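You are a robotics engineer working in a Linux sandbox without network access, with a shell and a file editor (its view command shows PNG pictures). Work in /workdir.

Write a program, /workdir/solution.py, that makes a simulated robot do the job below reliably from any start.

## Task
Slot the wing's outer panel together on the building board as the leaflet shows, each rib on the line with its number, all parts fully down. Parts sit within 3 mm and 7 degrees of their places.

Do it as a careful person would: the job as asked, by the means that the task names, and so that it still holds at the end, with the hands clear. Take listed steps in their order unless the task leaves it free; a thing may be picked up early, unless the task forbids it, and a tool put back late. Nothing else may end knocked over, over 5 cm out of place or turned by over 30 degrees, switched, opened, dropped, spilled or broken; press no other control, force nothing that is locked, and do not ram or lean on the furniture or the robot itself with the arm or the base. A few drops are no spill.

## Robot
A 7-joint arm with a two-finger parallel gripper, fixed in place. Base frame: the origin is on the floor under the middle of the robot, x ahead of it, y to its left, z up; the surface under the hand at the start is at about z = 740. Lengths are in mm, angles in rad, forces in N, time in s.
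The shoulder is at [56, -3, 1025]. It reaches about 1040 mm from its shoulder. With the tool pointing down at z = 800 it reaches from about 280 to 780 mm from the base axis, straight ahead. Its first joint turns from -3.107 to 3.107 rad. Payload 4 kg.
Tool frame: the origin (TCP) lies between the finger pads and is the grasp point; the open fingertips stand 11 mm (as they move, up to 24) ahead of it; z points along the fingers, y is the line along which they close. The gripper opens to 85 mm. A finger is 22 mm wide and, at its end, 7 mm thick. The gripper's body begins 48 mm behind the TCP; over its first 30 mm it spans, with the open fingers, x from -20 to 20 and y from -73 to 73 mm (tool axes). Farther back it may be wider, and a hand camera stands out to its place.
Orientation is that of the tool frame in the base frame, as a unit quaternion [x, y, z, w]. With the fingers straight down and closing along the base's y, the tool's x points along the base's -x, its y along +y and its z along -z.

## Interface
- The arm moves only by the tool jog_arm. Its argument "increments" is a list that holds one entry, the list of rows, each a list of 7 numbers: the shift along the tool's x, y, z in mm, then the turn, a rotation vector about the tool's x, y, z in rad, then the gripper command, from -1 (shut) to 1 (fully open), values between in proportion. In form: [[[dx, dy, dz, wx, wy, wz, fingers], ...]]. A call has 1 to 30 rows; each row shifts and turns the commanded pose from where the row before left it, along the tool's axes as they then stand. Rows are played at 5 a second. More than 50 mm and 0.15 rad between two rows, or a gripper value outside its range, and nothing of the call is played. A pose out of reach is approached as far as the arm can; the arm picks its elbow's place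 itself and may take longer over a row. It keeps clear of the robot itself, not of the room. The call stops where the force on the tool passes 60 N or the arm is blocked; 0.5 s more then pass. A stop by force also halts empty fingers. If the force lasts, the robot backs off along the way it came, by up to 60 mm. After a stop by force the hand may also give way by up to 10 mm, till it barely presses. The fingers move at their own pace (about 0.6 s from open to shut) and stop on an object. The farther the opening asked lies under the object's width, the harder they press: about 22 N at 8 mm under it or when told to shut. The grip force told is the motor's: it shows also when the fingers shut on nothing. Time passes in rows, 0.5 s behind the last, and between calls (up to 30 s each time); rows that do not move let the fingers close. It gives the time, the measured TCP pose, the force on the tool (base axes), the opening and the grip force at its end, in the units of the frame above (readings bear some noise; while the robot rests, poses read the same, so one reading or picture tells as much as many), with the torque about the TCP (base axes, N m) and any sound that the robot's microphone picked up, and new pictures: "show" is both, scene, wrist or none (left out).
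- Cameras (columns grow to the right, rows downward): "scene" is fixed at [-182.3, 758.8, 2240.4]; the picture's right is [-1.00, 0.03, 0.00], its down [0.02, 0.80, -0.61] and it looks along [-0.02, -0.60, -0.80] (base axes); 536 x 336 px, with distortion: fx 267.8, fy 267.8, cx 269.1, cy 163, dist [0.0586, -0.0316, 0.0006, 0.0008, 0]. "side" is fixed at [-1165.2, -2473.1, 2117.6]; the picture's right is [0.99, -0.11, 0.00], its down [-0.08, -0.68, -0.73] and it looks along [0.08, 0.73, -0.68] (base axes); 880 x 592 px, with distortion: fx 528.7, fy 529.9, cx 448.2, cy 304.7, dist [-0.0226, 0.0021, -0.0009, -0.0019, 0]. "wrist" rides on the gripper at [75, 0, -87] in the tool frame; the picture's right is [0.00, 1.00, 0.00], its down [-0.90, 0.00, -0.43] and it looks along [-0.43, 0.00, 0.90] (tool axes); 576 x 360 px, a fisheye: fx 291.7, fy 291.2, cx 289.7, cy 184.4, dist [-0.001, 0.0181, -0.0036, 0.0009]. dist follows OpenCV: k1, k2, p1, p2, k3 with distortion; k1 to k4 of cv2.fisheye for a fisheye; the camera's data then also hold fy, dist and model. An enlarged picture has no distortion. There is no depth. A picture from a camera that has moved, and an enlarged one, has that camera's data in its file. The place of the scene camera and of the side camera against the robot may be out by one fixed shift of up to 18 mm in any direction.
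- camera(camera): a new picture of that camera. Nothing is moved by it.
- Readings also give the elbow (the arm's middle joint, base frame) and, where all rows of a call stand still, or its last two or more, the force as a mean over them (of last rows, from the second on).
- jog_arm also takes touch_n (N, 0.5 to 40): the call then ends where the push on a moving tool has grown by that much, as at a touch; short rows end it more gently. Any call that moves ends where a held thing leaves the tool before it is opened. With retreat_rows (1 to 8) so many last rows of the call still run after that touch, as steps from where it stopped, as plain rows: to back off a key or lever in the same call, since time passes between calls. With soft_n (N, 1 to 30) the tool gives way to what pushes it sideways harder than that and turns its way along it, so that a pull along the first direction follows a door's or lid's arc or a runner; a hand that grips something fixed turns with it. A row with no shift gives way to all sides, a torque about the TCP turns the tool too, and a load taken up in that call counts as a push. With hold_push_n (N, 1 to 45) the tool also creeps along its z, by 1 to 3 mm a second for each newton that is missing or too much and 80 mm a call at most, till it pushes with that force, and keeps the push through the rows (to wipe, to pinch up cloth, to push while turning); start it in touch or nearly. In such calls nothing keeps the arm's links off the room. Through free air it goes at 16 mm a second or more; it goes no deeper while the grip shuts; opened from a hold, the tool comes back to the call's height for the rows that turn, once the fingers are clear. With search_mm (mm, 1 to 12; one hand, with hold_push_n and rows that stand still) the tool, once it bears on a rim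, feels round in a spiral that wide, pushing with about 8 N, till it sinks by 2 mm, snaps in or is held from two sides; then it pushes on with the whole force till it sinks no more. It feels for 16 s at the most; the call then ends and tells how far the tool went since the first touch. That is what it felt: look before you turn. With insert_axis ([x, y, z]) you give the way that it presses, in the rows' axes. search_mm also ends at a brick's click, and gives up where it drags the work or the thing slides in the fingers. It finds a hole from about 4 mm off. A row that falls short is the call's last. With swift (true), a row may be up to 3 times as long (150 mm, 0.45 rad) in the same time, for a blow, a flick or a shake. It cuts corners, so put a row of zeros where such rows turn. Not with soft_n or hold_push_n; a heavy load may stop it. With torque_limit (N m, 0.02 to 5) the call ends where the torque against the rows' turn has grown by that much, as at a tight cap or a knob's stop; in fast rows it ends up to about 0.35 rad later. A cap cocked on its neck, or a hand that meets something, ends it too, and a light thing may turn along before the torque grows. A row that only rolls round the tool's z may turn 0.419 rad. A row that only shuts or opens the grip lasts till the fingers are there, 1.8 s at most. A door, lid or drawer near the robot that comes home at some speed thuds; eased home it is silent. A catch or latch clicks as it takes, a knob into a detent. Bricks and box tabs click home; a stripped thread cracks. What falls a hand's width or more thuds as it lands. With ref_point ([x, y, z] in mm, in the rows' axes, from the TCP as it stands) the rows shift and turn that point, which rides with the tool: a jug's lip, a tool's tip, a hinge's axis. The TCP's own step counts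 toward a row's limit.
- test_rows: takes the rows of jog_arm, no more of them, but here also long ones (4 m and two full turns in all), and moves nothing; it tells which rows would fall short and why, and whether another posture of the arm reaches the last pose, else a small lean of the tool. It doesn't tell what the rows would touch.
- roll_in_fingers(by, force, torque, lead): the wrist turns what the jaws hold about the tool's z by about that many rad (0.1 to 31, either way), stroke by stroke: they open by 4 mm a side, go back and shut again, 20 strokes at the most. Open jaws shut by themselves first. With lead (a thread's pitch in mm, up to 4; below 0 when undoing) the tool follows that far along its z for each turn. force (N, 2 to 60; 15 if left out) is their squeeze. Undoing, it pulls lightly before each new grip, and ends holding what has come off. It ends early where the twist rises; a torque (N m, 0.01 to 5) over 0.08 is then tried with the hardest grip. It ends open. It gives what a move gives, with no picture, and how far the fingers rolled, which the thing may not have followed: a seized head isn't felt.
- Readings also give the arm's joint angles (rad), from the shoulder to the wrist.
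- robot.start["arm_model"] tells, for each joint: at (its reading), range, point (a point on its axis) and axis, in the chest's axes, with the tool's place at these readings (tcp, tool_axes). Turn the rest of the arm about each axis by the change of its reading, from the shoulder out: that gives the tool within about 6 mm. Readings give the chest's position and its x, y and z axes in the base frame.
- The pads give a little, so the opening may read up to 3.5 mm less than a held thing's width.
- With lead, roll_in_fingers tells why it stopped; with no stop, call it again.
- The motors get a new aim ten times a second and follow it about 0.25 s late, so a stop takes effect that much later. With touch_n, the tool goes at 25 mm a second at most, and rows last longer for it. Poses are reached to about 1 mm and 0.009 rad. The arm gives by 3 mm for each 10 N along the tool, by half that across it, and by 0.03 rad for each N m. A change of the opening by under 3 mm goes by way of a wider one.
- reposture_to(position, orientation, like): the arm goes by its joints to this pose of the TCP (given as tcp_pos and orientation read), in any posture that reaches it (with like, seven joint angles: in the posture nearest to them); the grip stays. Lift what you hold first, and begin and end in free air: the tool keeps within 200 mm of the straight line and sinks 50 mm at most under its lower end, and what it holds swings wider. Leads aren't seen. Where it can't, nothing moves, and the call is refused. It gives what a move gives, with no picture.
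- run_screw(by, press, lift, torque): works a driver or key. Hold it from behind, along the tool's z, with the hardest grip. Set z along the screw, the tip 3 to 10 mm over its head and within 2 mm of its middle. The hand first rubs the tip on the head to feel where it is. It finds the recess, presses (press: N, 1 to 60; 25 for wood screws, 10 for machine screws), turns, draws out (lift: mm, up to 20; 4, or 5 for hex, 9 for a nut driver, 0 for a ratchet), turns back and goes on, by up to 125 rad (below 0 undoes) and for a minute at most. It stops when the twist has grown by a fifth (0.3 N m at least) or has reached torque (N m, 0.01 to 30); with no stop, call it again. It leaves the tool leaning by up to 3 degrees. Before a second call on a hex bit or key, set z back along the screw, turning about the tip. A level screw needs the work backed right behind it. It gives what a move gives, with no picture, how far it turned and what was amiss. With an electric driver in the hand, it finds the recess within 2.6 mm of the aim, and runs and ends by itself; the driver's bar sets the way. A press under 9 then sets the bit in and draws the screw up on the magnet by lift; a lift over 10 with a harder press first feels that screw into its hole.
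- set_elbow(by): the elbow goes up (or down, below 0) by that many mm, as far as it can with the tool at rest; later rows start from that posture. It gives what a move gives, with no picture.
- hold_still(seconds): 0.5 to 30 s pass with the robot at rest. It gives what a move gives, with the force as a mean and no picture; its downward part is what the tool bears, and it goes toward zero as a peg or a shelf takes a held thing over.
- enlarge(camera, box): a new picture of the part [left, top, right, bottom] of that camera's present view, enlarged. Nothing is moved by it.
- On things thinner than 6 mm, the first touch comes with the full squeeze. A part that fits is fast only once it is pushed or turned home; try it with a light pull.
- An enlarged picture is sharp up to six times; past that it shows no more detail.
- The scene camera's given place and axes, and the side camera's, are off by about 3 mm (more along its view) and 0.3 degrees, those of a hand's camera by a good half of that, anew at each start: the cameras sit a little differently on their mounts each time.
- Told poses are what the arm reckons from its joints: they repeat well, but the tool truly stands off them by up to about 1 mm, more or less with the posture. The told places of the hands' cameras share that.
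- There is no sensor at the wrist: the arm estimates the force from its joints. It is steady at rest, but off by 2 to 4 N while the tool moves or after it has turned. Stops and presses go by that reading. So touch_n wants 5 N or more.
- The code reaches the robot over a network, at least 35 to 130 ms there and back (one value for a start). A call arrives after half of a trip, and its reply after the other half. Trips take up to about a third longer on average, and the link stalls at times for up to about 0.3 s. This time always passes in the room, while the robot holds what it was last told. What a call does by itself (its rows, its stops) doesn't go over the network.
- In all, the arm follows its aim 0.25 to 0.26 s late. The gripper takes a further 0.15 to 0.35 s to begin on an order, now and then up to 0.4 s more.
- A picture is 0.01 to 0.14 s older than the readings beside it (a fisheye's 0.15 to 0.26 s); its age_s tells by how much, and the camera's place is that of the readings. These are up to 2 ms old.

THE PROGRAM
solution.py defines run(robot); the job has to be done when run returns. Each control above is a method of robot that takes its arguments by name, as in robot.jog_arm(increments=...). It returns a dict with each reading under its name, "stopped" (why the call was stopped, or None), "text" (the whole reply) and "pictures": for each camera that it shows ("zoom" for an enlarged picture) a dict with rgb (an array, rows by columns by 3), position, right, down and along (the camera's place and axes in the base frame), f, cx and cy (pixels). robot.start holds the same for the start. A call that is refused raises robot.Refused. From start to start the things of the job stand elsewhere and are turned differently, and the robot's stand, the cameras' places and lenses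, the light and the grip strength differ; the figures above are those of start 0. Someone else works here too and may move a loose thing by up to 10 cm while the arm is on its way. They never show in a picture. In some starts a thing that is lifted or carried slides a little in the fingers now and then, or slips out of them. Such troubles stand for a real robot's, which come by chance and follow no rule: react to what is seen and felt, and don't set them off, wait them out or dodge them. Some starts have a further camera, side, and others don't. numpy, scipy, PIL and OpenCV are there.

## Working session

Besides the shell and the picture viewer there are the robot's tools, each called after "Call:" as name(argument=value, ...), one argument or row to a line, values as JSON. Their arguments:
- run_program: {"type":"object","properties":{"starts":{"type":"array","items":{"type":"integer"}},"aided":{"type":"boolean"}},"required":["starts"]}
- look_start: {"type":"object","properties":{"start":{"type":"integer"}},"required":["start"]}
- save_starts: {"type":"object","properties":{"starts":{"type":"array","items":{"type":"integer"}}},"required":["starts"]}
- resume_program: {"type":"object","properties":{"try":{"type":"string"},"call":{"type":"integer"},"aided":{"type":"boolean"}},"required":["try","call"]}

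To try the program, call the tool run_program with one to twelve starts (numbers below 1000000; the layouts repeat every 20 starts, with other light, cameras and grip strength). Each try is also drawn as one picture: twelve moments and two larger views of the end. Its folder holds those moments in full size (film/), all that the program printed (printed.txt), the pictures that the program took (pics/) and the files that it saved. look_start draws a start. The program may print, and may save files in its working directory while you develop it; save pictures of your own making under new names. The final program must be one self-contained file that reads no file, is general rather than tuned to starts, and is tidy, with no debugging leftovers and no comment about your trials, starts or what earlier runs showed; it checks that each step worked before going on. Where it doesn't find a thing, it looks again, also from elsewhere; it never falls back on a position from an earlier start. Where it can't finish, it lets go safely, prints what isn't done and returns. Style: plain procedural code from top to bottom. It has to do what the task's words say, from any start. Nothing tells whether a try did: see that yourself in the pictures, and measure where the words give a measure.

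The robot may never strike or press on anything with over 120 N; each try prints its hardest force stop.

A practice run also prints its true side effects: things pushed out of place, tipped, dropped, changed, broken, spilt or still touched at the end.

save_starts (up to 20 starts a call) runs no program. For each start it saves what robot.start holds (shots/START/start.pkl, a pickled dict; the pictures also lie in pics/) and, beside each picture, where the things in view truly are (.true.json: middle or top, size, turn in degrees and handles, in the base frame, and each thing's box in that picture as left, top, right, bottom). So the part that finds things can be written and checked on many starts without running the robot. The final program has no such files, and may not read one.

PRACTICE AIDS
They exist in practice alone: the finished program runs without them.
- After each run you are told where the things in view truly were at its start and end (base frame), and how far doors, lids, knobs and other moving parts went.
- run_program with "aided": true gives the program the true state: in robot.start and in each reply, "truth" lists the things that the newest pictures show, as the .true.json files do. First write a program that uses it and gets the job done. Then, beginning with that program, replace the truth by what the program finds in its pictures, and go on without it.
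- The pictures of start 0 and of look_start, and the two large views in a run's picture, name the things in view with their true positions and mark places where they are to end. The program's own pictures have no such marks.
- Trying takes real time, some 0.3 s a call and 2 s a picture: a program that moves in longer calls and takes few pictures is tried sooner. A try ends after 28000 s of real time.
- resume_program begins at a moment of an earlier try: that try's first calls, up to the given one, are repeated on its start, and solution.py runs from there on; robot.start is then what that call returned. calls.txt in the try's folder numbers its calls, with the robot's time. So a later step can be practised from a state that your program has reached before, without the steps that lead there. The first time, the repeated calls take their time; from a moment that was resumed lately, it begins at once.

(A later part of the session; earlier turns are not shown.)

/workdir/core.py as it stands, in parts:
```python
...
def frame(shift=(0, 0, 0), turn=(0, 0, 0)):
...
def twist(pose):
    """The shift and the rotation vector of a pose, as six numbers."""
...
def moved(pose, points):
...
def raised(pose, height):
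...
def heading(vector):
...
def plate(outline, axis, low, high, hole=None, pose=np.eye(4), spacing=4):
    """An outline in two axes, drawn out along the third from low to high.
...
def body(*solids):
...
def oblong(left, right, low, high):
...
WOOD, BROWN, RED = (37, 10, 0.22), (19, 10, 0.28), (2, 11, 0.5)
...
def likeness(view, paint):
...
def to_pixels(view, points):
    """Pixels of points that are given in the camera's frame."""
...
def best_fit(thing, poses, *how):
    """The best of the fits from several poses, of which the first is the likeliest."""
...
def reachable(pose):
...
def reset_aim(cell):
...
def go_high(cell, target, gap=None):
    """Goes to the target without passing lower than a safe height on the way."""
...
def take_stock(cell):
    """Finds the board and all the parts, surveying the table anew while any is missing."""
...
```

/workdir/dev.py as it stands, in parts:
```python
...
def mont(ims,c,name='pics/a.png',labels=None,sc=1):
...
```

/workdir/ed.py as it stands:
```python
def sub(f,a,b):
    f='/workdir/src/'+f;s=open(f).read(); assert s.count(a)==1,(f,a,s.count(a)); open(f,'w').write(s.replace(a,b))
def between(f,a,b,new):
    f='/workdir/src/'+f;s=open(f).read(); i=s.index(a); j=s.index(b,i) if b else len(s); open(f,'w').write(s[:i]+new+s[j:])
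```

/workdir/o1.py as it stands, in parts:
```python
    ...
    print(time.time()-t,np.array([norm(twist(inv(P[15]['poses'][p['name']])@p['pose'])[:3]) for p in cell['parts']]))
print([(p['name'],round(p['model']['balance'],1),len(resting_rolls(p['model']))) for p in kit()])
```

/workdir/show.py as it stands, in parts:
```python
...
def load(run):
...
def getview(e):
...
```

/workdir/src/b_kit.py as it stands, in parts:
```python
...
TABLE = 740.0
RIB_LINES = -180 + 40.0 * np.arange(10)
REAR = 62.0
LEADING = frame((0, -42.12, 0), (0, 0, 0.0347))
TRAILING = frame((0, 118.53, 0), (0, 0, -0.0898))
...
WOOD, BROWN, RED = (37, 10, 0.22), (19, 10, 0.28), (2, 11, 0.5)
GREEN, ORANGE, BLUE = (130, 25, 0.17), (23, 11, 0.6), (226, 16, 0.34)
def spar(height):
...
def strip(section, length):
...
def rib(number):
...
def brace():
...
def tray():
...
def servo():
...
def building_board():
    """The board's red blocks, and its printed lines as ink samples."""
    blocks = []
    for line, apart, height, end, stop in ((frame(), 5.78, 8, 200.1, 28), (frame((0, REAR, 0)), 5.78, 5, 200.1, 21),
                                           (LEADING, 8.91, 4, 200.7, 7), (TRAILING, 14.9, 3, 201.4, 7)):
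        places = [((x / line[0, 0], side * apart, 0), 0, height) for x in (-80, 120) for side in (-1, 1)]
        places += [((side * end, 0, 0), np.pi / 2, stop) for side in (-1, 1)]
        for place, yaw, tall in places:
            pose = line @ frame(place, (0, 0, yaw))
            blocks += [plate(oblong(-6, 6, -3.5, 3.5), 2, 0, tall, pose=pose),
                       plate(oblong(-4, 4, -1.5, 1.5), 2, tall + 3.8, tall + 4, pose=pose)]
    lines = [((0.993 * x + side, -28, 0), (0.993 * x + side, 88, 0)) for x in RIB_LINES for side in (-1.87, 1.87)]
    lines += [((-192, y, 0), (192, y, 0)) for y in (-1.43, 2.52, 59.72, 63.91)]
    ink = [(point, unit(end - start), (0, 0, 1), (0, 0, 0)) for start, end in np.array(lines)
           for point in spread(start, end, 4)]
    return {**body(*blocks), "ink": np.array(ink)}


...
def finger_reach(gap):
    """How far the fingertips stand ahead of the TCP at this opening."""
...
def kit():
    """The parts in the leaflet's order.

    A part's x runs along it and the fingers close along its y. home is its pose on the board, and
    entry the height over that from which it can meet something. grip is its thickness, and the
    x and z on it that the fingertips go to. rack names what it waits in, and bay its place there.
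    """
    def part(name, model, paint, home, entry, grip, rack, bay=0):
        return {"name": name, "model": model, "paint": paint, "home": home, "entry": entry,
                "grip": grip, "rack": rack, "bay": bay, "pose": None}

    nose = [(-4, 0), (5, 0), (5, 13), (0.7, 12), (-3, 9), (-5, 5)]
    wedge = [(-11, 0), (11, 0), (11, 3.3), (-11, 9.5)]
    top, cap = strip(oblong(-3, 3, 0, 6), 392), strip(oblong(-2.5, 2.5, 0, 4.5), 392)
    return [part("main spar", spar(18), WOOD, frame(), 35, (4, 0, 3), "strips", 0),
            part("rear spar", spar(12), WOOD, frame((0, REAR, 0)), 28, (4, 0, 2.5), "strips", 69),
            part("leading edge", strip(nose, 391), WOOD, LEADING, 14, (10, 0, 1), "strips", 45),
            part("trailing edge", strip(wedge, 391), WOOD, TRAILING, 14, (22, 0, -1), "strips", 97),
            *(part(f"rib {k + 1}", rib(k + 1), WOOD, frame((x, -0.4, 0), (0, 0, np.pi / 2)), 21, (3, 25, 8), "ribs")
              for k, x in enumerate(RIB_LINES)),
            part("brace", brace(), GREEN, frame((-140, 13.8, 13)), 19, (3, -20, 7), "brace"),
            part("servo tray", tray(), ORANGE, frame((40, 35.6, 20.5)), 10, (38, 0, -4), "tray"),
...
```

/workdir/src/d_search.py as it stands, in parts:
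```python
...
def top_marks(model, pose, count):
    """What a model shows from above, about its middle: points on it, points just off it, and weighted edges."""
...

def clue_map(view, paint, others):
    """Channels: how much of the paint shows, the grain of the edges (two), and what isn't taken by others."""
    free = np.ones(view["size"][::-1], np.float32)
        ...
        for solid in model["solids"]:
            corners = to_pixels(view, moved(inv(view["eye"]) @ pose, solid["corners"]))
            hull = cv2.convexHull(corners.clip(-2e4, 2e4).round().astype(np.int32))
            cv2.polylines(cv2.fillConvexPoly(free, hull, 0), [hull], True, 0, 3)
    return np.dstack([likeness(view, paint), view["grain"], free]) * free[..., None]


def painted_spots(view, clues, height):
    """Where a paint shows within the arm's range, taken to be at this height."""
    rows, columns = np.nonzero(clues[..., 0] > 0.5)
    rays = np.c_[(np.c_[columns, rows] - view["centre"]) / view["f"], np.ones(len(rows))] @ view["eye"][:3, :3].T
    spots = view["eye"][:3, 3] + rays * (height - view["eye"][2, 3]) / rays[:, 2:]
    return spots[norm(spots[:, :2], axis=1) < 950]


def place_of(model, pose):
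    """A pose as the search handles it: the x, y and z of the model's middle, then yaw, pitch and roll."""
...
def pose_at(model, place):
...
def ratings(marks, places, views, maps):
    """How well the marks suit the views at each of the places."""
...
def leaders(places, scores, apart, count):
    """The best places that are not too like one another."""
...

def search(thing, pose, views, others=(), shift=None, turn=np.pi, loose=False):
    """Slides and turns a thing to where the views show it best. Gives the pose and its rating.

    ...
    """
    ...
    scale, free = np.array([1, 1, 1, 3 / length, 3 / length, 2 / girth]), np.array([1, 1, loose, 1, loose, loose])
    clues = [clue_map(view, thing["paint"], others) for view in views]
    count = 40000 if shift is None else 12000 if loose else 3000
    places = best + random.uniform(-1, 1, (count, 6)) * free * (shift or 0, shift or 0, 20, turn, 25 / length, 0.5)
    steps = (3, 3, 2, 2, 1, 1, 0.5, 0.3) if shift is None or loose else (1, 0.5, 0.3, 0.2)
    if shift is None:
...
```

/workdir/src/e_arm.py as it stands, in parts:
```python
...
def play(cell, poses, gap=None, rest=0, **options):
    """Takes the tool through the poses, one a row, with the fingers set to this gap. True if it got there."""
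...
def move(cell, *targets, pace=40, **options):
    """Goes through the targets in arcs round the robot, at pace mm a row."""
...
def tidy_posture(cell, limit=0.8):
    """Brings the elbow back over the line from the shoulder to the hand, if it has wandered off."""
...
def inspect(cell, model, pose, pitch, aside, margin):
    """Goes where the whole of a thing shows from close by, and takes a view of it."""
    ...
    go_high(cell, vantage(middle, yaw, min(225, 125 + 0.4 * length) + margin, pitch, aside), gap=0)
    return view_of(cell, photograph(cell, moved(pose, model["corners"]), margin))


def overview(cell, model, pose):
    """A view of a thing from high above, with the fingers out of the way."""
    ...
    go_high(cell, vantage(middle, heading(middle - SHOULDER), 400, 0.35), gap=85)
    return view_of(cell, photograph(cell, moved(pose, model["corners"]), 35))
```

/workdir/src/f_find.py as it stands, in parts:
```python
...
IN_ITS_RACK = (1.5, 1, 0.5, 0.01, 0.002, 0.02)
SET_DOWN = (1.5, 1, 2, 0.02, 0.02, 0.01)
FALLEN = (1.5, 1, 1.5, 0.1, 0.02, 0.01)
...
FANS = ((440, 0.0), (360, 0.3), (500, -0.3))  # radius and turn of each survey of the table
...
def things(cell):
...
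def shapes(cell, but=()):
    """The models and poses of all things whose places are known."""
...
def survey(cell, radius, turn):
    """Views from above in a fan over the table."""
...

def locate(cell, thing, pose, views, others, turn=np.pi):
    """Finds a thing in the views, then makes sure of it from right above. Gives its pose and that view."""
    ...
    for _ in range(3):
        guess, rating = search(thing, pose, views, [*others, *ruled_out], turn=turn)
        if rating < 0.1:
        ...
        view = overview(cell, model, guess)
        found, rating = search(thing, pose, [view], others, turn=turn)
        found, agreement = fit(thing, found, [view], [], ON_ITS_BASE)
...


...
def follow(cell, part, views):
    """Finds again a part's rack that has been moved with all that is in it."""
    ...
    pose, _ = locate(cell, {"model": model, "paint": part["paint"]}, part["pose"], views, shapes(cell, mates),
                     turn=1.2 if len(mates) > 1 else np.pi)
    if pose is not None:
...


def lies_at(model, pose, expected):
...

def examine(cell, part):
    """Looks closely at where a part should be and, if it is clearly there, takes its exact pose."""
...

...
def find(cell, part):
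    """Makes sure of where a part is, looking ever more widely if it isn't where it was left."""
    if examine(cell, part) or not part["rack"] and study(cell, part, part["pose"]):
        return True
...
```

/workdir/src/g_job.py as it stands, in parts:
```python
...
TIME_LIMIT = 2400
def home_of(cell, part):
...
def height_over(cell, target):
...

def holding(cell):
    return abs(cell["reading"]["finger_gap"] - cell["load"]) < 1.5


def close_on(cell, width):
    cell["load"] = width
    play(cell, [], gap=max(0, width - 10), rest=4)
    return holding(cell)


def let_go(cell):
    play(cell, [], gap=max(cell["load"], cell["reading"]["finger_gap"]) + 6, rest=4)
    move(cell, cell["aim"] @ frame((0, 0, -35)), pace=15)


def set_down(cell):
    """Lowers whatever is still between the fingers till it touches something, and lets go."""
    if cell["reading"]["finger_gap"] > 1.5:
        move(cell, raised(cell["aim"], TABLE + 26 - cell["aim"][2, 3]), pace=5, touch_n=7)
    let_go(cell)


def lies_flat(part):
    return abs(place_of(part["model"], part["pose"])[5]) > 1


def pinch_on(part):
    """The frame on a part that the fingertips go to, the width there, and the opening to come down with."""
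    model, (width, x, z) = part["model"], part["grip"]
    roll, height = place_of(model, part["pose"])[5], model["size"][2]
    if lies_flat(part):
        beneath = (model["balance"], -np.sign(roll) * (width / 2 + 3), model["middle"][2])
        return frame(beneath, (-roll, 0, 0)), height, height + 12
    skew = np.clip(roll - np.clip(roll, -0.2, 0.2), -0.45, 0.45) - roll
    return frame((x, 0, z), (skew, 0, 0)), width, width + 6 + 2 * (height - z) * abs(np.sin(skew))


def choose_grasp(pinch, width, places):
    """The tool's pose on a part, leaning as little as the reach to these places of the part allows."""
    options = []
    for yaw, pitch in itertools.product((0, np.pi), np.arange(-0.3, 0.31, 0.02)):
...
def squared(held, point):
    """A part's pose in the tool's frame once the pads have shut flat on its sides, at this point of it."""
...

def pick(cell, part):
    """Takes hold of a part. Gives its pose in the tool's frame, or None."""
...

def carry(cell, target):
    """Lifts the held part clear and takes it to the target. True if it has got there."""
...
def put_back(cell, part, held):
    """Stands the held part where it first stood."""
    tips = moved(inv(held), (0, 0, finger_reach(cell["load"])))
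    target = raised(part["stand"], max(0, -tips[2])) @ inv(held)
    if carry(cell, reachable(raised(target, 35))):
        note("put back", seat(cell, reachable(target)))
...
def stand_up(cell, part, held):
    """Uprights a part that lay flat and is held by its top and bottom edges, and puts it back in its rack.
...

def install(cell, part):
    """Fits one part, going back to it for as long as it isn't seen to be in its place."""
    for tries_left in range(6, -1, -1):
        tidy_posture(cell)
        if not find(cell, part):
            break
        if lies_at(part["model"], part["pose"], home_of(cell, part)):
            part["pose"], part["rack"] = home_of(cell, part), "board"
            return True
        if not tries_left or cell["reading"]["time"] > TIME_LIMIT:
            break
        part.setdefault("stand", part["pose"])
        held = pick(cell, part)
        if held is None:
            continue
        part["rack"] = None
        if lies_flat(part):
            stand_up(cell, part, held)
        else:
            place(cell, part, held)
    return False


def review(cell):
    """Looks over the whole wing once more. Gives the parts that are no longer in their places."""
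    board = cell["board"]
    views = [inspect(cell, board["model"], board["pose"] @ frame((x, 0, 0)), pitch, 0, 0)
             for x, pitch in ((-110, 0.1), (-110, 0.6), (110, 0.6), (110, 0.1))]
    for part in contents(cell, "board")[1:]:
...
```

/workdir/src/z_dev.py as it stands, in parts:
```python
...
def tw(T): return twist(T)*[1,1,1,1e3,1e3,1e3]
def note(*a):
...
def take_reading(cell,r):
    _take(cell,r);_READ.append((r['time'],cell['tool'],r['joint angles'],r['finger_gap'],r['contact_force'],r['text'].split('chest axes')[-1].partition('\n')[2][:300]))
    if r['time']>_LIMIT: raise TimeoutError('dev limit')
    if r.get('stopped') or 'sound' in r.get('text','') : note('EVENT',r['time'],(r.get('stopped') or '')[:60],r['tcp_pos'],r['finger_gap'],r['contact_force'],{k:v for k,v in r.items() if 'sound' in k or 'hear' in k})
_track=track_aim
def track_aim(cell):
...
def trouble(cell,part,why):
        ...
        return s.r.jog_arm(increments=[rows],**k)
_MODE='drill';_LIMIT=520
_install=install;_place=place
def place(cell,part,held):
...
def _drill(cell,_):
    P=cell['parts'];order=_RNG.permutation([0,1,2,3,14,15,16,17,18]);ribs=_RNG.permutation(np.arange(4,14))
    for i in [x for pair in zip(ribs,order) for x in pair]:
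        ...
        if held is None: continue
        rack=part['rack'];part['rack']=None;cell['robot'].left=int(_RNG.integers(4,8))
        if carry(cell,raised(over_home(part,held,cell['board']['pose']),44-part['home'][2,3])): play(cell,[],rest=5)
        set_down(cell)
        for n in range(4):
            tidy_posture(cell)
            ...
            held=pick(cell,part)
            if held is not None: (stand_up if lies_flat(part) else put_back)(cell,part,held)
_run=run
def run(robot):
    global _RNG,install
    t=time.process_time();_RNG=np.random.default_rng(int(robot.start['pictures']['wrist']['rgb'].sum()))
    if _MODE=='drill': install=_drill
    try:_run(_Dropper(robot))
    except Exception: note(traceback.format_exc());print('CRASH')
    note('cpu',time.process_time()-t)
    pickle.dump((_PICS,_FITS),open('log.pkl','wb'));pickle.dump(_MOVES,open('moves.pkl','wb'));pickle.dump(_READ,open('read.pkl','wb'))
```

```bash
cd /workdir && python3 - <<'EOF'
from ed import *
sub('d_search.py','''            corners = to_pixels(view, moved(inv(view["eye"]) @ pose, solid["corners"]))
            hull = cv2.convexHull(corners.clip(-2e4, 2e4).round().astype(np.int32))
            cv2.polylines(cv2.fillConvexPoly(free, hull, 0), [hull], True, 0, 3)
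''','''            corners = moved(inv(view["eye"]) @ pose, solid["corners"])
            hull = cv2.convexHull(to_pixels(view, corners).clip(-2e4, 2e4).round().astype(np.int32))
            border = int(5 * view["f"] / max(150, corners[:, 2].mean())) + 1
            cv2.polylines(cv2.fillConvexPoly(free, hull, 0), [hull], True, 0, border)
''')
sub('d_search.py','''    """Where a paint shows within the arm's range, taken to be at this height."""''','''    """Where a paint shows, taken to be at this height."""''')
sub('d_search.py','''    spots = view["eye"][:3, 3] + rays * (height - view["eye"][2, 3]) / rays[:, 2:]
    return spots[norm(spots[:, :2], axis=1) < 950]
''','''    return view["eye"][:3, 3] + rays * (height - view["eye"][2, 3]) / rays[:, 2:]
''')
between('d_search.py','def search(',None,'''def search(thing, pose, views, others=(), shift=950, turn=np.pi, loose=False):
    """Slides and turns a thing to where the views show it best. Gives the pose and its rating.

    With a wide shift it is tried wherever its paint shows. Only a loose thing may also rise and tilt.
    """
    model, random = thing["model"], np.random.default_rng(0)
    start, marks, finer = place_of(model, pose), top_marks(model, pose, 24), top_marks(model, pose, 80)
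    length, girth = norm(model["size"]), norm(model["size"][1:])
    scale = np.array([1, 1, 1, 3 / length, 3 / length, 2 / girth])
    span = np.array([shift, shift, 18 * loose, turn, min(0.3, 25 / length) * loose, 0.5 * loose])
    places = start + span * random.uniform(-1, 1, (40000 if shift > 50 else 12000 if loose else 3000, 6))
    if shift > 50:
        spots = np.concatenate([painted_spots(view, clue_map(view, thing["paint"], others), start[2]) for view in views])
        spots = spots[norm(spots - start[:3], axis=1) < shift]
        if len(spots) == 0:
            return pose, 0.0
        on = random.choice(marks["points"][:marks["cuts"][0]], len(places))
        places[:, :2] = (random.choice(spots, len(places)) - Rotation.from_euler("ZYX", places[:, 3:]).apply(on))[:, :2]
    clues = [clue_map(view, thing["paint"], others) for view in views]
    for step in (3, 3, 2, 2, 1, 1, 0.5, 0.3) if shift > 10 else (1, 0.5, 0.3, 0.2):
        maps = [cv2.GaussianBlur(clue, (0, 0), 0.1 + 0.5 * step * view["f"] / (view["eye"][2, 3] - start[2]))
                for view, clue in zip(views, clues)]
        places = places.clip(start - 1.7 * span, start + 1.7 * span)
        places[:, 2] = places[:, 2].clip(TABLE)
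        scores = ratings(marks, places, views, maps)
        places, marks = places[leaders(places, scores, 4 * step * scale, 40 if step > 0.5 else 12)], finer
        best, slides = places[0], np.arange(-min(shift, 90), min(shift, 90), step)
        jumps = random.standard_t(1.5, (40, *places.shape)).clip(-15, 15) * scale * step / (2 + loose)
        ways = [(np.cos(yaw), np.sin(yaw), 0, 0, 0, 0) for yaw in (best[3], best[3] + np.pi / 2)]
        places = np.concatenate([places, *(places + jumps), *(best + np.outer(slides, way) for way in ways)])
    return pose_at(model, best), float(scores.max())
''')
sub('d_search.py','''    clues = [clue_map(view, thing["paint"], others) for view in views]
''','')
sub('d_search.py','''    if shift > 50:
        spots = np.concatenate([painted_spots(view, clue_map(view, thing["paint"], others), start[2]) for view in views])
''','''    clues = [clue_map(view, thing["paint"], others) for view in views]
    if shift > 50:
        spots = np.concatenate([painted_spots(view, clue, start[2]) for view, clue in zip(views, clues)])
''')
sub('f_find.py','def locate(cell, thing, pose, views, others, turn=np.pi):','def locate(cell, thing, pose, views, others, **limits):')
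sub('f_find.py','[*others, *ruled_out], turn=turn)','[*others, *ruled_out], **limits)')
sub('f_find.py','[view], others, turn=turn)','[view], others, **limits)')
sub('f_find.py','turn=1.2 if len(mates) > 1 else np.pi)','shift=300, turn=1.2 if len(mates) > 1 else np.pi)')
between('f_find.py','def examine(',None,'''def lookalikes(cell, part):
    return shapes(cell, [thing for thing in things(cell) if thing is part or thing["paint"] != part["paint"]])


def examine(cell, part):
    """Looks closely at where a part should be and, if it is clearly there, takes its exact pose."""
    model, expected = part["model"], part["pose"]
    view = inspect(cell, model, expected, 0.1, 0.3 * (100 < model["size"][0] < 250), 25)
    nearby, rating = search(part, expected, [view], lookalikes(cell, part), shift=6, turn=0.03)
    pose, agreement = best_fit(part, [expected, nearby], [view], shapes(cell, [part]),
                               IN_ITS_RACK if part["rack"] else SET_DOWN)
    note("see" if part["rack"] else "check", part["name"], tw(inv(expected) @ pose), rating, agreement, cell["reading"]["time"])
    if rating < 0.3 or agreement < 0.55 or not (part["rack"] or lies_at(model, pose, expected)):
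        return False
    part["pose"] = pose
    return True


def resting_rolls(model):
    """A thing that is taller than it is thick may also come to lie on either side."""
    return (0, np.pi / 2, -np.pi / 2) if model["size"][2] > 1.1 * model["size"][1] else (0,)


def study(cell, part, guess):
    """Finds how a part lies near the guess, whichever side is up, from three close views."""
    model, others = part["model"], lookalikes(cell, part)
    views = [inspect(cell, model, guess, pitch, aside, 50) for pitch, aside in ((0, 0.3), (0, -0.3), (0.6, 0))]
    x, y, _, yaw, _, _ = place_of(model, guess)
    found = [search(part, guess, views, others, shift=1, turn=0)]
    found += [search(part, pose_at(model, (x, y, TABLE + 22, yaw + turn, 0, roll)), views, others, 20, 0.25, loose=True)
              for turn in np.arange(0, 6, np.pi if model["size"][0] > 60 else np.pi / 2) for roll in resting_rolls(model)]
    note("study", part["name"], np.array([rating for _, rating in found]) * 100)
    least = max(0.35, 0.75 * max(rating for _, rating in found))
    poses = [pose for pose, rating in found if rating > least]
    if not poses:
        return False
    pose, agreement = best_fit(part, poses, views, shapes(cell, [part]), FALLEN)
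    note("studied", place_of(model, pose) * (1, 1, 1, 57.3, 57.3, 57.3), agreement, cell["reading"]["time"])
    if agreement > 0.55:
        part["pose"] = pose
    return agreement > 0.55


def hunt(cell, part, views, distance):
    """Looks for a part that has got loose, up to about this distance from where it was."""
    model, ruled_out = part["model"], shapes(cell, [part])
    x, y = place_of(model, part["pose"])[:2]
    for _ in range(2):
        found = [search(part, pose_at(model, (x, y, TABLE + 22, 0, 0, roll)), views, ruled_out, distance, loose=True)
                 for roll in resting_rolls(model)]
        guess, rating = max(found, key=lambda result: result[1])
        note("hunt", part["name"], place_of(model, guess) * (1, 1, 1, 57.3, 57.3, 57.3), rating)
        if rating < 0.15:
            break
        if study(cell, part, guess):
            return True
        ruled_out.append((model, guess))
    return False


def find(cell, part):
    """Makes sure of where a part is, looking ever more widely if it isn't where it was left."""
    if examine(cell, part) or study(cell, part, part["pose"]) if not part["rack"] else examine(cell, part):
        return True
    trouble(cell, part, "not there")
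    for fan, distance in ((None, 150), (FANS[0], 200), (FANS[1], 400)):
        views = survey(cell, *fan) if fan else [overview(cell, part["model"], part["pose"], 130)]
        if part["rack"] and follow(cell, part, views) and examine(cell, part) or hunt(cell, part, views, distance):
            return True
    return False
''')
sub('f_find.py','if examine(cell, part) or study(cell, part, part["pose"]) if not part["rack"] else examine(cell, part):','if examine(cell, part) or not part["rack"] and study(cell, part, part["pose"]):')
sub('e_arm.py','def overview(cell, model, pose):','def overview(cell, model, pose, margin=35):')
sub('e_arm.py','moved(pose, model["corners"]), 35))','moved(pose, model["corners"]), margin))')
sub('b_kit.py','''    return {**body(*blocks), "ink": np.array(ink)}''','''    return {**body(*blocks), "ink": np.array(ink), "slab": body(plate(oblong(-218, 218, -64, 152), 2, -15, 0))}''')
sub('b_kit.py','''"""The board's red blocks, and its printed lines as ink samples."""''','''"""The board's red blocks, with its printed lines as ink samples and the slab that bears them."""''')
between('g_job.py','def holding(','def choose_grasp','''def holding(cell):
    return abs(cell["reading"]["finger_gap"] - cell["load"]) < 1.2 + 0.1 * cell["load"]


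def close_on(cell, width):
    cell["load"] = width
    play(cell, [], gap=max(0, width - 10), rest=4)
    return holding(cell)


def let_go(cell):
    play(cell, [], gap=max(cell["load"], cell["reading"]["finger_gap"]) + 6, rest=4)
    move(cell, cell["aim"] @ frame((0, 0, -35)), pace=15)


def abandon(cell, part, held):
    """Gives up carrying a part. If it is still between the fingers, it is lowered till it touches something."""
    if cell["reading"]["finger_gap"] > cell["gap"] + 1.5:
        move(cell, raised(cell["aim"], TABLE + 26 - cell["aim"][2, 3]), pace=5, touch_n=7)
    middle = moved(cell["tool"] @ held, part["model"]["middle"])
    if norm((middle - moved(part["pose"], part["model"]["middle"]))[:2]) > 10:
        part["pose"] = pose_at(part["model"], (*middle[:2], TABLE + 20, heading((cell["tool"] @ held)[:3, 0]), 0, 0))
    let_go(cell)


def free_pinches(cell, part):
    """Ways to take a loose part, by its sides or, near its balance, by its top and bottom edges.

    Each is a cost, the frame on the part that the fingertips go to, the width, and the opening to come with.
    """
    model, board, (width, x, z) = part["model"], cell["board"], part["grip"]
    roll, own = place_of(model, part["pose"])[5], model["edges"][:, 0]
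    around = np.concatenate([moved(inv(part["pose"]) @ pose, other[kind][:, 0]) for kind in ("skin", "edges")
                             for other, pose in [*shapes(cell, [part]), (board["model"]["slab"], board["pose"])]])
    around = around[abs(around[:, 1]) < 60]
    stations = [along for along in x + np.arange(-60, 61, 5) if abs(along - model["middle"][0]) < 0.4 * model["size"][0]]
    for along, lean, rise in itertools.product(stations, np.linspace(-0.45, 0.45, 7), (0, 0.5)):
        skew = roll - lean
        flat = 1.05 < abs(skew) < 2.1 and abs(along - model["balance"]) < 7 and len(resting_rolls(model)) > 1
        if not flat and abs(skew) > 0.65:
            continue
        pinch = frame((along, 0, z + rise * (model["size"][2] - z)), (-skew, 0, 0))
        near = moved(inv(pinch), own[abs(own[:, 0] - along) < 12])
        low, high = near.min(0), near.max(0)
        pinch = pinch @ frame((0, (low[1] + high[1]) / 2, low[2] * flat))
        points = moved(inv(pinch), around[abs(around[:, 0] - along) < 13])
        for spare in (8, 3):
            opening = high[1] - low[1] + spare
            in_the_way = points[abs(points[:, 1]) < opening / 2 + 8 + 0.8 * points[:, 2].clip(0, 10), 2]
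            sunk = TABLE - (part["pose"] @ pinch)[2, 3] + (opening / 2 + 7) * abs(np.sin(lean))
            cost = 2 * max(0, sunk - 1, *in_the_way) + abs(along - x) / 15 + 3 * rise - spare / 3
            yield cost + 3 * abs(lean) + 4 * np.sin(2 * skew) ** 2, pinch, opening - spare if flat else width, opening


''')
between('g_job.py','def pick(','def carry','''def edgewise(held):
    """Whether a part is held by its top and bottom edges."""
    return abs(held[2, 2]) < 0.65


def pick(cell, part):
    """Takes hold of a part. Gives its pose in the tool's frame, or None."""
    width, x, z = part["grip"]
    ways = [(0, frame((x, 0, z)), width, width + 6)] if part["rack"] else list(free_pinches(cell, part))
    if not ways:
        return None
    cost, pinch, width, opening = min(ways, key=lambda way: way[0])
    places = [part["pose"]] if edgewise(pinch) else [part["pose"], home_of(cell, part) @ frame((x, 0, z)) @ inv(pinch)]
    target = part["pose"] @ choose_grasp(pinch, width, places)
    if not move(cell, target @ frame((0, 0, -35)), gap=opening):
        tidy_posture(cell, 0)
        return None
    for _ in range(2):
        if move(cell, target, pace=5, touch_n=12):
            break
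    note("grasp", tw(inv(target) @ cell["tool"])[:3], cost, twist(pinch)[:4], opening)
    if height_over(cell, target) > (2.5 if part["rack"] else 5) or not close_on(cell, width):
        note("missed", cell["reading"]["finger_gap"])
        play(cell, [], gap=opening, rest=4)
        move(cell, target @ frame((0, 0, -45)), pace=15)
        return None
    held = inv(cell["tool"]) @ part["pose"]
    return held if edgewise(held) else squared(held, pinch[:3, 3] * (1, 0, 1))


''')
s=open('src/g_job.py').read().replace('set_down(cell)','abandon(cell, part, held)');open('src/g_job.py','w').write(s)
sub('g_job.py','''    tips = moved(inv(held), (0, 0, finger_reach(cell["load"])))
    target = raised(part["stand"], max(0, -tips[2])) @ inv(held)
''','''    target = raised(part["stand"], max(0, -fingertips(cell, held)[2])) @ inv(held)
''')
sub('g_job.py','''def edgewise(held):''','''def fingertips(cell, held):
    """Where the fingertips are on the held part."""
    return moved(inv(held), (0, 0, finger_reach(cell["load"])))


def edgewise(held):''')
sub('g_job.py','''        held = pick(cell, part)
        if held is None:
            continue
        part["rack"] = None
        if lies_flat(part):
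            stand_up(cell, part, held)
        else:
''','''        held = pick(cell, part)
        part["rack"] = None
        if held is None:
            continue
        if edgewise(held):
            stand_up(cell, part, held)
        elif abs(fingertips(cell, held)[0] - part["grip"][1]) > 7:
            put_back(cell, part, held)
        else:
''')
sub('z_dev.py','        set_down(cell)\n','        abandon(cell,part,held)\n')
sub('z_dev.py','lies_flat(part)','edgewise(held)')
sub('z_dev.py','_RNG.integers(4,8)','_RNG.integers(5,10)')
sub('z_dev.py','_LIMIT=520','_LIMIT=600')
EOF
./build.sh; cat > o4.py <<'EOF'
from show import *
def mkcell(e):
    c={'parts':kit(),'board':{'model':building_board(),'paint':RED,'home':np.eye(4)},'reading':{'time':0}}
    for t in things(c): t['pose'],t['rack']=e['state'][t.get('name','board')]
    return c
if __name__=='__main__':
  for a in sys.argv[1:]:
    run,n,name,*g=a.split(':');n=int(n);P,F=load(run);c=mkcell(P[n]);part=[p for p in c['parts'] if p['name']==name][0]
    it=iter([getview(P[k]) for k in (n-2,n-1,n)]);core.inspect=lambda *a:next(it)
    guess=pose_at(part['model'],np.array(eval(g[0]))/(1,1,1,57.3,57.3,57.3)) if g else part['pose']
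    t=time.time();print(a)
    if study(c,part,guess):
        t1=time.time();W=sorted(free_pinches(c,part),key=lambda w:w[0])
        for w in W[:2]: print('   ',round(w[0],1),twist(w[1])[:4],round(w[2],1),round(w[3],1),round(t1-t),round(time.time()-t1,1))
EOF
python3 o4.py "013_start18:26:rib 10:540,294,740,52,0,-91" "013_start18:55:rear spar" "013_start0:50:thin spar cap" "013_start0:58:rib 3" "013_start13:28:servo:639.7,263.9,741.7,-42,10,22" "013_start18:36:rib 7" "013_start18:49:rib 7:638,198,766,44,2,68" "013_start13:60:trailing edge"
```

```text
013_start18:26:rib 10:540,294,740,52,0,-91
study rib 10 [113.09  39.61  45.8  114.08  31.92  49.32  31.21]
studied [540.15 293.04 740.87  52.36   0.08 -90.02] 0.88 0
    10.5 [20.    3.61 15.05  1.72] 29.1 32.1 13 0.0
    12.0 [20.    3.61 15.05  1.72] 29.1 32.1 13 0.0
013_start18:55:rear spar
study rear spar [ 5.72 14.79 14.07 12.81 14.28 11.85 14.29]
013_start0:50:thin spar cap
study thin spar cap [  1.63 100.55 100.77]
studied [333.05 114.24 760.71 -89.7   -0.08   8.12] 0.94 0
    0.7 [0.   0.16 1.27 0.16] 5 13.6 4 0.1
    1.0 [5.   0.16 1.27 0.16] 5 13.6 4 0.1
013_start0:58:rib 3
study rib 3 [ 6.7  49.48 35.36 27.46 39.94 26.06 31.38]
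studied [ 577.93 -320.11  769.29    8.76    0.65    0.38] 0.23 0
013_start13:28:servo:639.7,263.9,741.7,-42,10,22
study servo [36.54 45.19 31.73 41.   29.26 30.91 29.15 46.89 35.61 30.53 29.57 30.82 31.21]
studied [634.03 256.61 745.52 -53.55   0.15 -89.52] 0.65 0
    -2.7 [ 0.    6.13 15.93  1.56] 30.1 38.1 22 0.0
    -2.3 [-5.    6.13 15.93  1.56] 30.1 38.1 22 0.0
013_start18:36:rib 7
study rib 7 [ 6.3  17.6  13.57 12.78 14.65 14.05 14.05]
013_start18:49:rib 7:638,198,766,44,2,68
study rib 7 [12.53 76.12 26.88 30.08 45.06 28.64 27.27]
studied [645.39 194.63 766.44  51.08  -5.38  -0.02] 0.91 0
    -1.2 [25.  -0.  18.5  0. ] 3 11.0 15 0.1
    -0.8 [20.  -0.  18.5  0. ] 3 11.0 15 0.1
013_start13:60:trailing edge
study trailing edge [72.68 83.87 80.85]
studied [159.05 522.36 737.81 135.03   0.12  -0.8 ] 0.74 0
    39.6 [ 0.   -0.04  4.25  0.01] 22 30.0 6 0.1
    39.9 [-5.   -0.04  4.25  0.01] 22 30.0 6 0.1
```

```bash
cd /workdir && python3 - <<'EOF'
from ed import *
between('d_search.py','def clue_map(','def painted_spots','''def uncovered(view, obstacles):
    """1 for the pixels that are clear of the obstacles and of a border round them, else 0."""
    free = np.ones(view["size"][::-1], np.float32)
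    for model, pose in obstacles:
        for solid in model["solids"]:
            corners = moved(inv(view["eye"]) @ pose, solid["corners"])
            hull = cv2.convexHull(to_pixels(view, corners).clip(-2e4, 2e4).round().astype(np.int32))
            border = int(5 * view["f"] / max(150, corners[:, 2].mean())) + 1
            cv2.polylines(cv2.fillConvexPoly(free, hull, 0), [hull], True, 0, border)
    return free


def clue_map(view, paint, others):
    """Channels: how much of the paint shows off the other things, the edges' grain (two), and what is in sight."""
    painted, seen = likeness(view, paint) * uncovered(view, others), uncovered(view, view["screens"])
    return np.dstack([painted, view["grain"], seen]) * seen[..., None]


''')
sub('d_search.py','''        places[:, 2] = places[:, 2].clip(TABLE)
''','''        if loose:
            ups = Rotation.from_euler("ZYX", places[:, 3:]).as_matrix()[:, 2]
            places[:, 2] = places[:, 2].clip(TABLE - 1 + (ups @ (model["middle"] - model["corners"]).T).max(1))
''')
sub('g_job.py','opening / 2 + 8 + 0.8 * points','opening / 2 + 7.5 + 0.75 * points')
EOF
./build.sh; python3 o4.py "013_start18:26:rib 10:540,294,740,52,0,-91" "013_start18:55:rear spar" "013_start0:58:rib 3"  "013_start18:36:rib 7" "013_start18:19:rib 10" "013_start18:49:rib 7:638,198,766,44,2,68" "013_start13:60:trailing edge" & python3 o1.py 011_start9 011_start13 | grep locate; wait
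```

```text
locate None [160.17 406.51 751.79   0.    -0.    -0.79] 0.8 0.79
locate None [615.43 280.38 745.87   0.    -0.     0.84] 0.58 0.59
locate None [497.11 277.14 744.51  -0.    -0.     2.22] 1.1 0.98
locate None [452.19 243.74 754.56  -0.    -0.     2.22] 1.25 1.0
locate None [459.55 372.34 739.76  -0.    -0.    -2.43] 0.6 0.72
locate None [ 59.19 422.58 751.66   0.     0.    -0.79] 0.85 0.73
locate None [448.58 326.4  745.5    0.    -0.     0.88] 0.6 0.57
locate None [390.39 217.58 743.88   0.    -0.    -0.48] 0.99 1.0
locate None [364.43 167.66 754.45  -0.    -0.     2.66] 1.27 1.0
locate None [592.82 220.29 739.55   0.    -0.     0.02] 0.56 0.74
013_start18:26:rib 10:540,294,740,52,0,-91
study rib 10 [113.09  31.01  44.62 113.3   28.98  45.75  30.62]
studied [540.15 293.04 740.87  52.36   0.08 -90.02] 0.88 0
    -0.7 [20.    1.5  14.5   1.57] 29.0 32.0 12 0.0
    0.8 [20.    1.5  14.5   1.57] 29.0 32.0 12 0.0
013_start18:55:rear spar
study rear spar [ 5.72 10.3  13.11  9.48 10.45  9.49 12.98]
013_start0:58:rib 3
study rib 3 [ 6.7  27.67 21.38 20.44 34.03 19.16 18.9 ]
013_start18:36:rib 7
study rib 7 [ 6.3   9.54  9.61 10.18 10.11 11.77 10.7 ]
013_start18:19:rib 10
study rib 10 [ 8.25 10.9  11.26 12.12 10.86 12.53 12.67]
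013_start18:49:rib 7:638,198,766,44,2,68
study rib 7 [ 7.97 77.83 23.85 24.51 46.56 20.77 21.  ]
studied [645.39 194.62 766.45  51.08  -5.4   -0.02] 0.91 0
    -1.2 [25.  -0.  18.5  0. ] 3 11.0 11 0.1
    -1.0 [50.  0.  8.  0.] 3 11.0 11 0.1
013_start13:60:trailing edge
study trailing edge [72.68 84.19 79.91]
studied [159.05 522.36 737.81 135.03   0.12  -0.8 ] 0.74 0
    39.6 [ 0.   -0.04  4.25  0.01] 22 30.0 6 0.1
    39.9 [-5.   -0.04  4.25  0.01] 22 30.0 6 0.1
```

```bash
cd /workdir && python3 o4.py "013_start0:58:rib 3:576.4,-309.2,757.6,10.2,-4.9,-115.9"; cat > o5.py <<'EOF'
from o4 import *
P,F=load('013_start0');c=mkcell(P[58]);part=c['parts'][6]
ims=[]
for k in (56,57,58):
    v=getview(P[k]);m=clue_map(v,WOOD,lookalikes(c,part))[...,0]
    ims.append(up((v['rgb']*(.35+.65*m[...,None])).astype(np.uint8),.55))
mont(ims,3)
EOF
python3 o5.py
```

```text
013_start0:58:rib 3:576.4,-309.2,757.6,10.2,-4.9,-115.9
study rib 3 [71.56 29.45 32.37 68.56 31.41 38.72 31.03]
studied [ 576.4  -309.26  757.61   10.08   -5.16 -115.9 ] 0.76 0
    41.0 [25.    3.63 15.06  1.72] 29.1 37.1 9 0.0
    41.3 [30.    3.63 15.06  1.72] 29.1 37.1 9 0.0
```

View /workdir/pics/a.png

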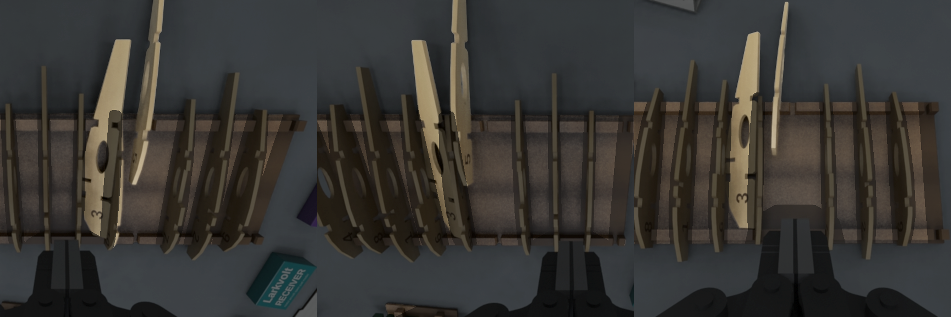

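```bash
cd /workdir && python3 - <<'EOF'
from ed import *
between('b_kit.py','    return [part("main spar"',None,'''    return [[part("main spar", spar(18), WOOD, frame(), 35, (4, 0, 3), "strips", 0),
             part("rear spar", spar(12), WOOD, frame((0, REAR, 0)), 28, (4, 0, 2.5), "strips", 69)],
            [part("leading edge", strip(nose, 391), WOOD, LEADING, 14, (10, 0, 1), "strips", 45),
             part("trailing edge", strip(wedge, 391), WOOD, TRAILING, 14, (22, 0, -1), "strips", 97)],
            [part(f"rib {k + 1}", rib(k + 1), WOOD, frame((x, -0.4, 0), (0, 0, np.pi / 2)), 21, (3, 25, 8), "ribs")
             for k, x in enumerate(RIB_LINES)],
            [part("brace", brace(), GREEN, frame((-140, 13.8, 13)), 19, (3, -20, 7), "brace")],
            [part("servo tray", tray(), ORANGE, frame((40, 35.6, 20.5)), 10, (38, 0, -4), "tray")],
            [part("servo", servo(), BLUE, frame((40, 35.8, 7.5)), 18, (12, 0, 17.5), "servo")],
            [part("top spar", top, BLUE, frame((0, 0, 23)), 12, (6, 0, -2), "strips", 124),
             part("thin spar cap", cap, BROWN, frame((0, REAR - 0.2, 16.5)), 12, (5, 0, -2), "strips", 22)]]
''')
sub('b_kit.py',"The parts in the leaflet's order.","The parts of each of the leaflet's steps.")
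sub('g_job.py','''    ways = [(0, frame((x, 0, z)), width, width + 6)] if part["rack"] else list(free_pinches(cell, part))
    if not ways:
        return None
    cost, pinch, width, opening = min(ways, key=lambda way: way[0])
''','''    ways = [(0, frame((x, 0, z)), width, width + 6)]
    if not all(other["rack"] for other in cell["parts"]):
        ways = [way for way in free_pinches(cell, part) if way[0] < 12]
    if not ways:
        note("no free pinch")
        return None
    cost, pinch, width, opening = min(ways, key=lambda way: way[0])
''')
sub('g_job.py','for spare in (8, 3):','for spare in (6, 3):')
sub('g_job.py','Ways to take a loose part, by its sides','Ways to take a part when things lie out of order: by its sides')
between('g_job.py','def install(','def review','''def install(cell, part):
    """Fits one part, going back to it a few times if it isn't seen to be in its place."""
    for tries_left in range(4, -1, -1):
        tidy_posture(cell)
        if cell["reading"]["time"] > TIME_LIMIT or not find(cell, part):
            return
        if lies_at(part["model"], part["pose"], home_of(cell, part)):
            part["pose"], part["rack"] = home_of(cell, part), "board"
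        if part["rack"] == "board" or not tries_left:
            return
        part.setdefault("stand", part["pose"])
        held = pick(cell, part)
        part["rack"] = None
        if held is None:
            continue
        if edgewise(held):
            stand_up(cell, part, held)
        elif abs(fingertips(cell, held)[0] - part["grip"][1]) > 7:
            put_back(cell, part, held)
        else:
            place(cell, part, held)


def unfitted(parts):
    return [part for part in parts if part["rack"] != "board"]


''')
between('g_job.py','def run(',None,'''def run(robot):
    steps = kit()
    cell = {"robot": robot, "gap": 85, "load": 0, "lens error": np.eye(4), "parts": sum(steps, []),
            "board": {"model": building_board(), "paint": RED, "home": np.eye(4), "rack": "board", "pose": None}}
    take_reading(cell, robot.start)
    reset_aim(cell)
    tidy_posture(cell)
    for step in steps if take_stock(cell) else []:
        for _ in range(2):  # a part that has fallen among others may come free once they are gone
            for part in unfitted(step):
                install(cell, part)
        if unfitted(step):
            break
    if not unfitted(cell["parts"]):
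        review(cell)
    go_high(cell, reachable(raised(cell["aim"], 60)))
    left = [part["name"] for part in unfitted(cell["parts"])]
    print("Not fitted: " + ", ".join(left) if left else "All parts are in place.")
''')
sub('z_dev.py','[0,1,2,3,14,15,16,17,18]','[0,1,14,15,16]')
sub('z_dev.py',"_run=run\n","    raise TimeoutError\n_run=run\n")
sub('z_dev.py',"    except Exception: note(","    except TimeoutError: note('limit')\n    except Exception: note(")
EOF
sed -i 's/for p in kit()/for p in sum(kit(),[])/; s/:kit(),/:sum(kit(),[]),/' show.py o1.py o4.py; ./build.sh
```

```text
(no output)
```

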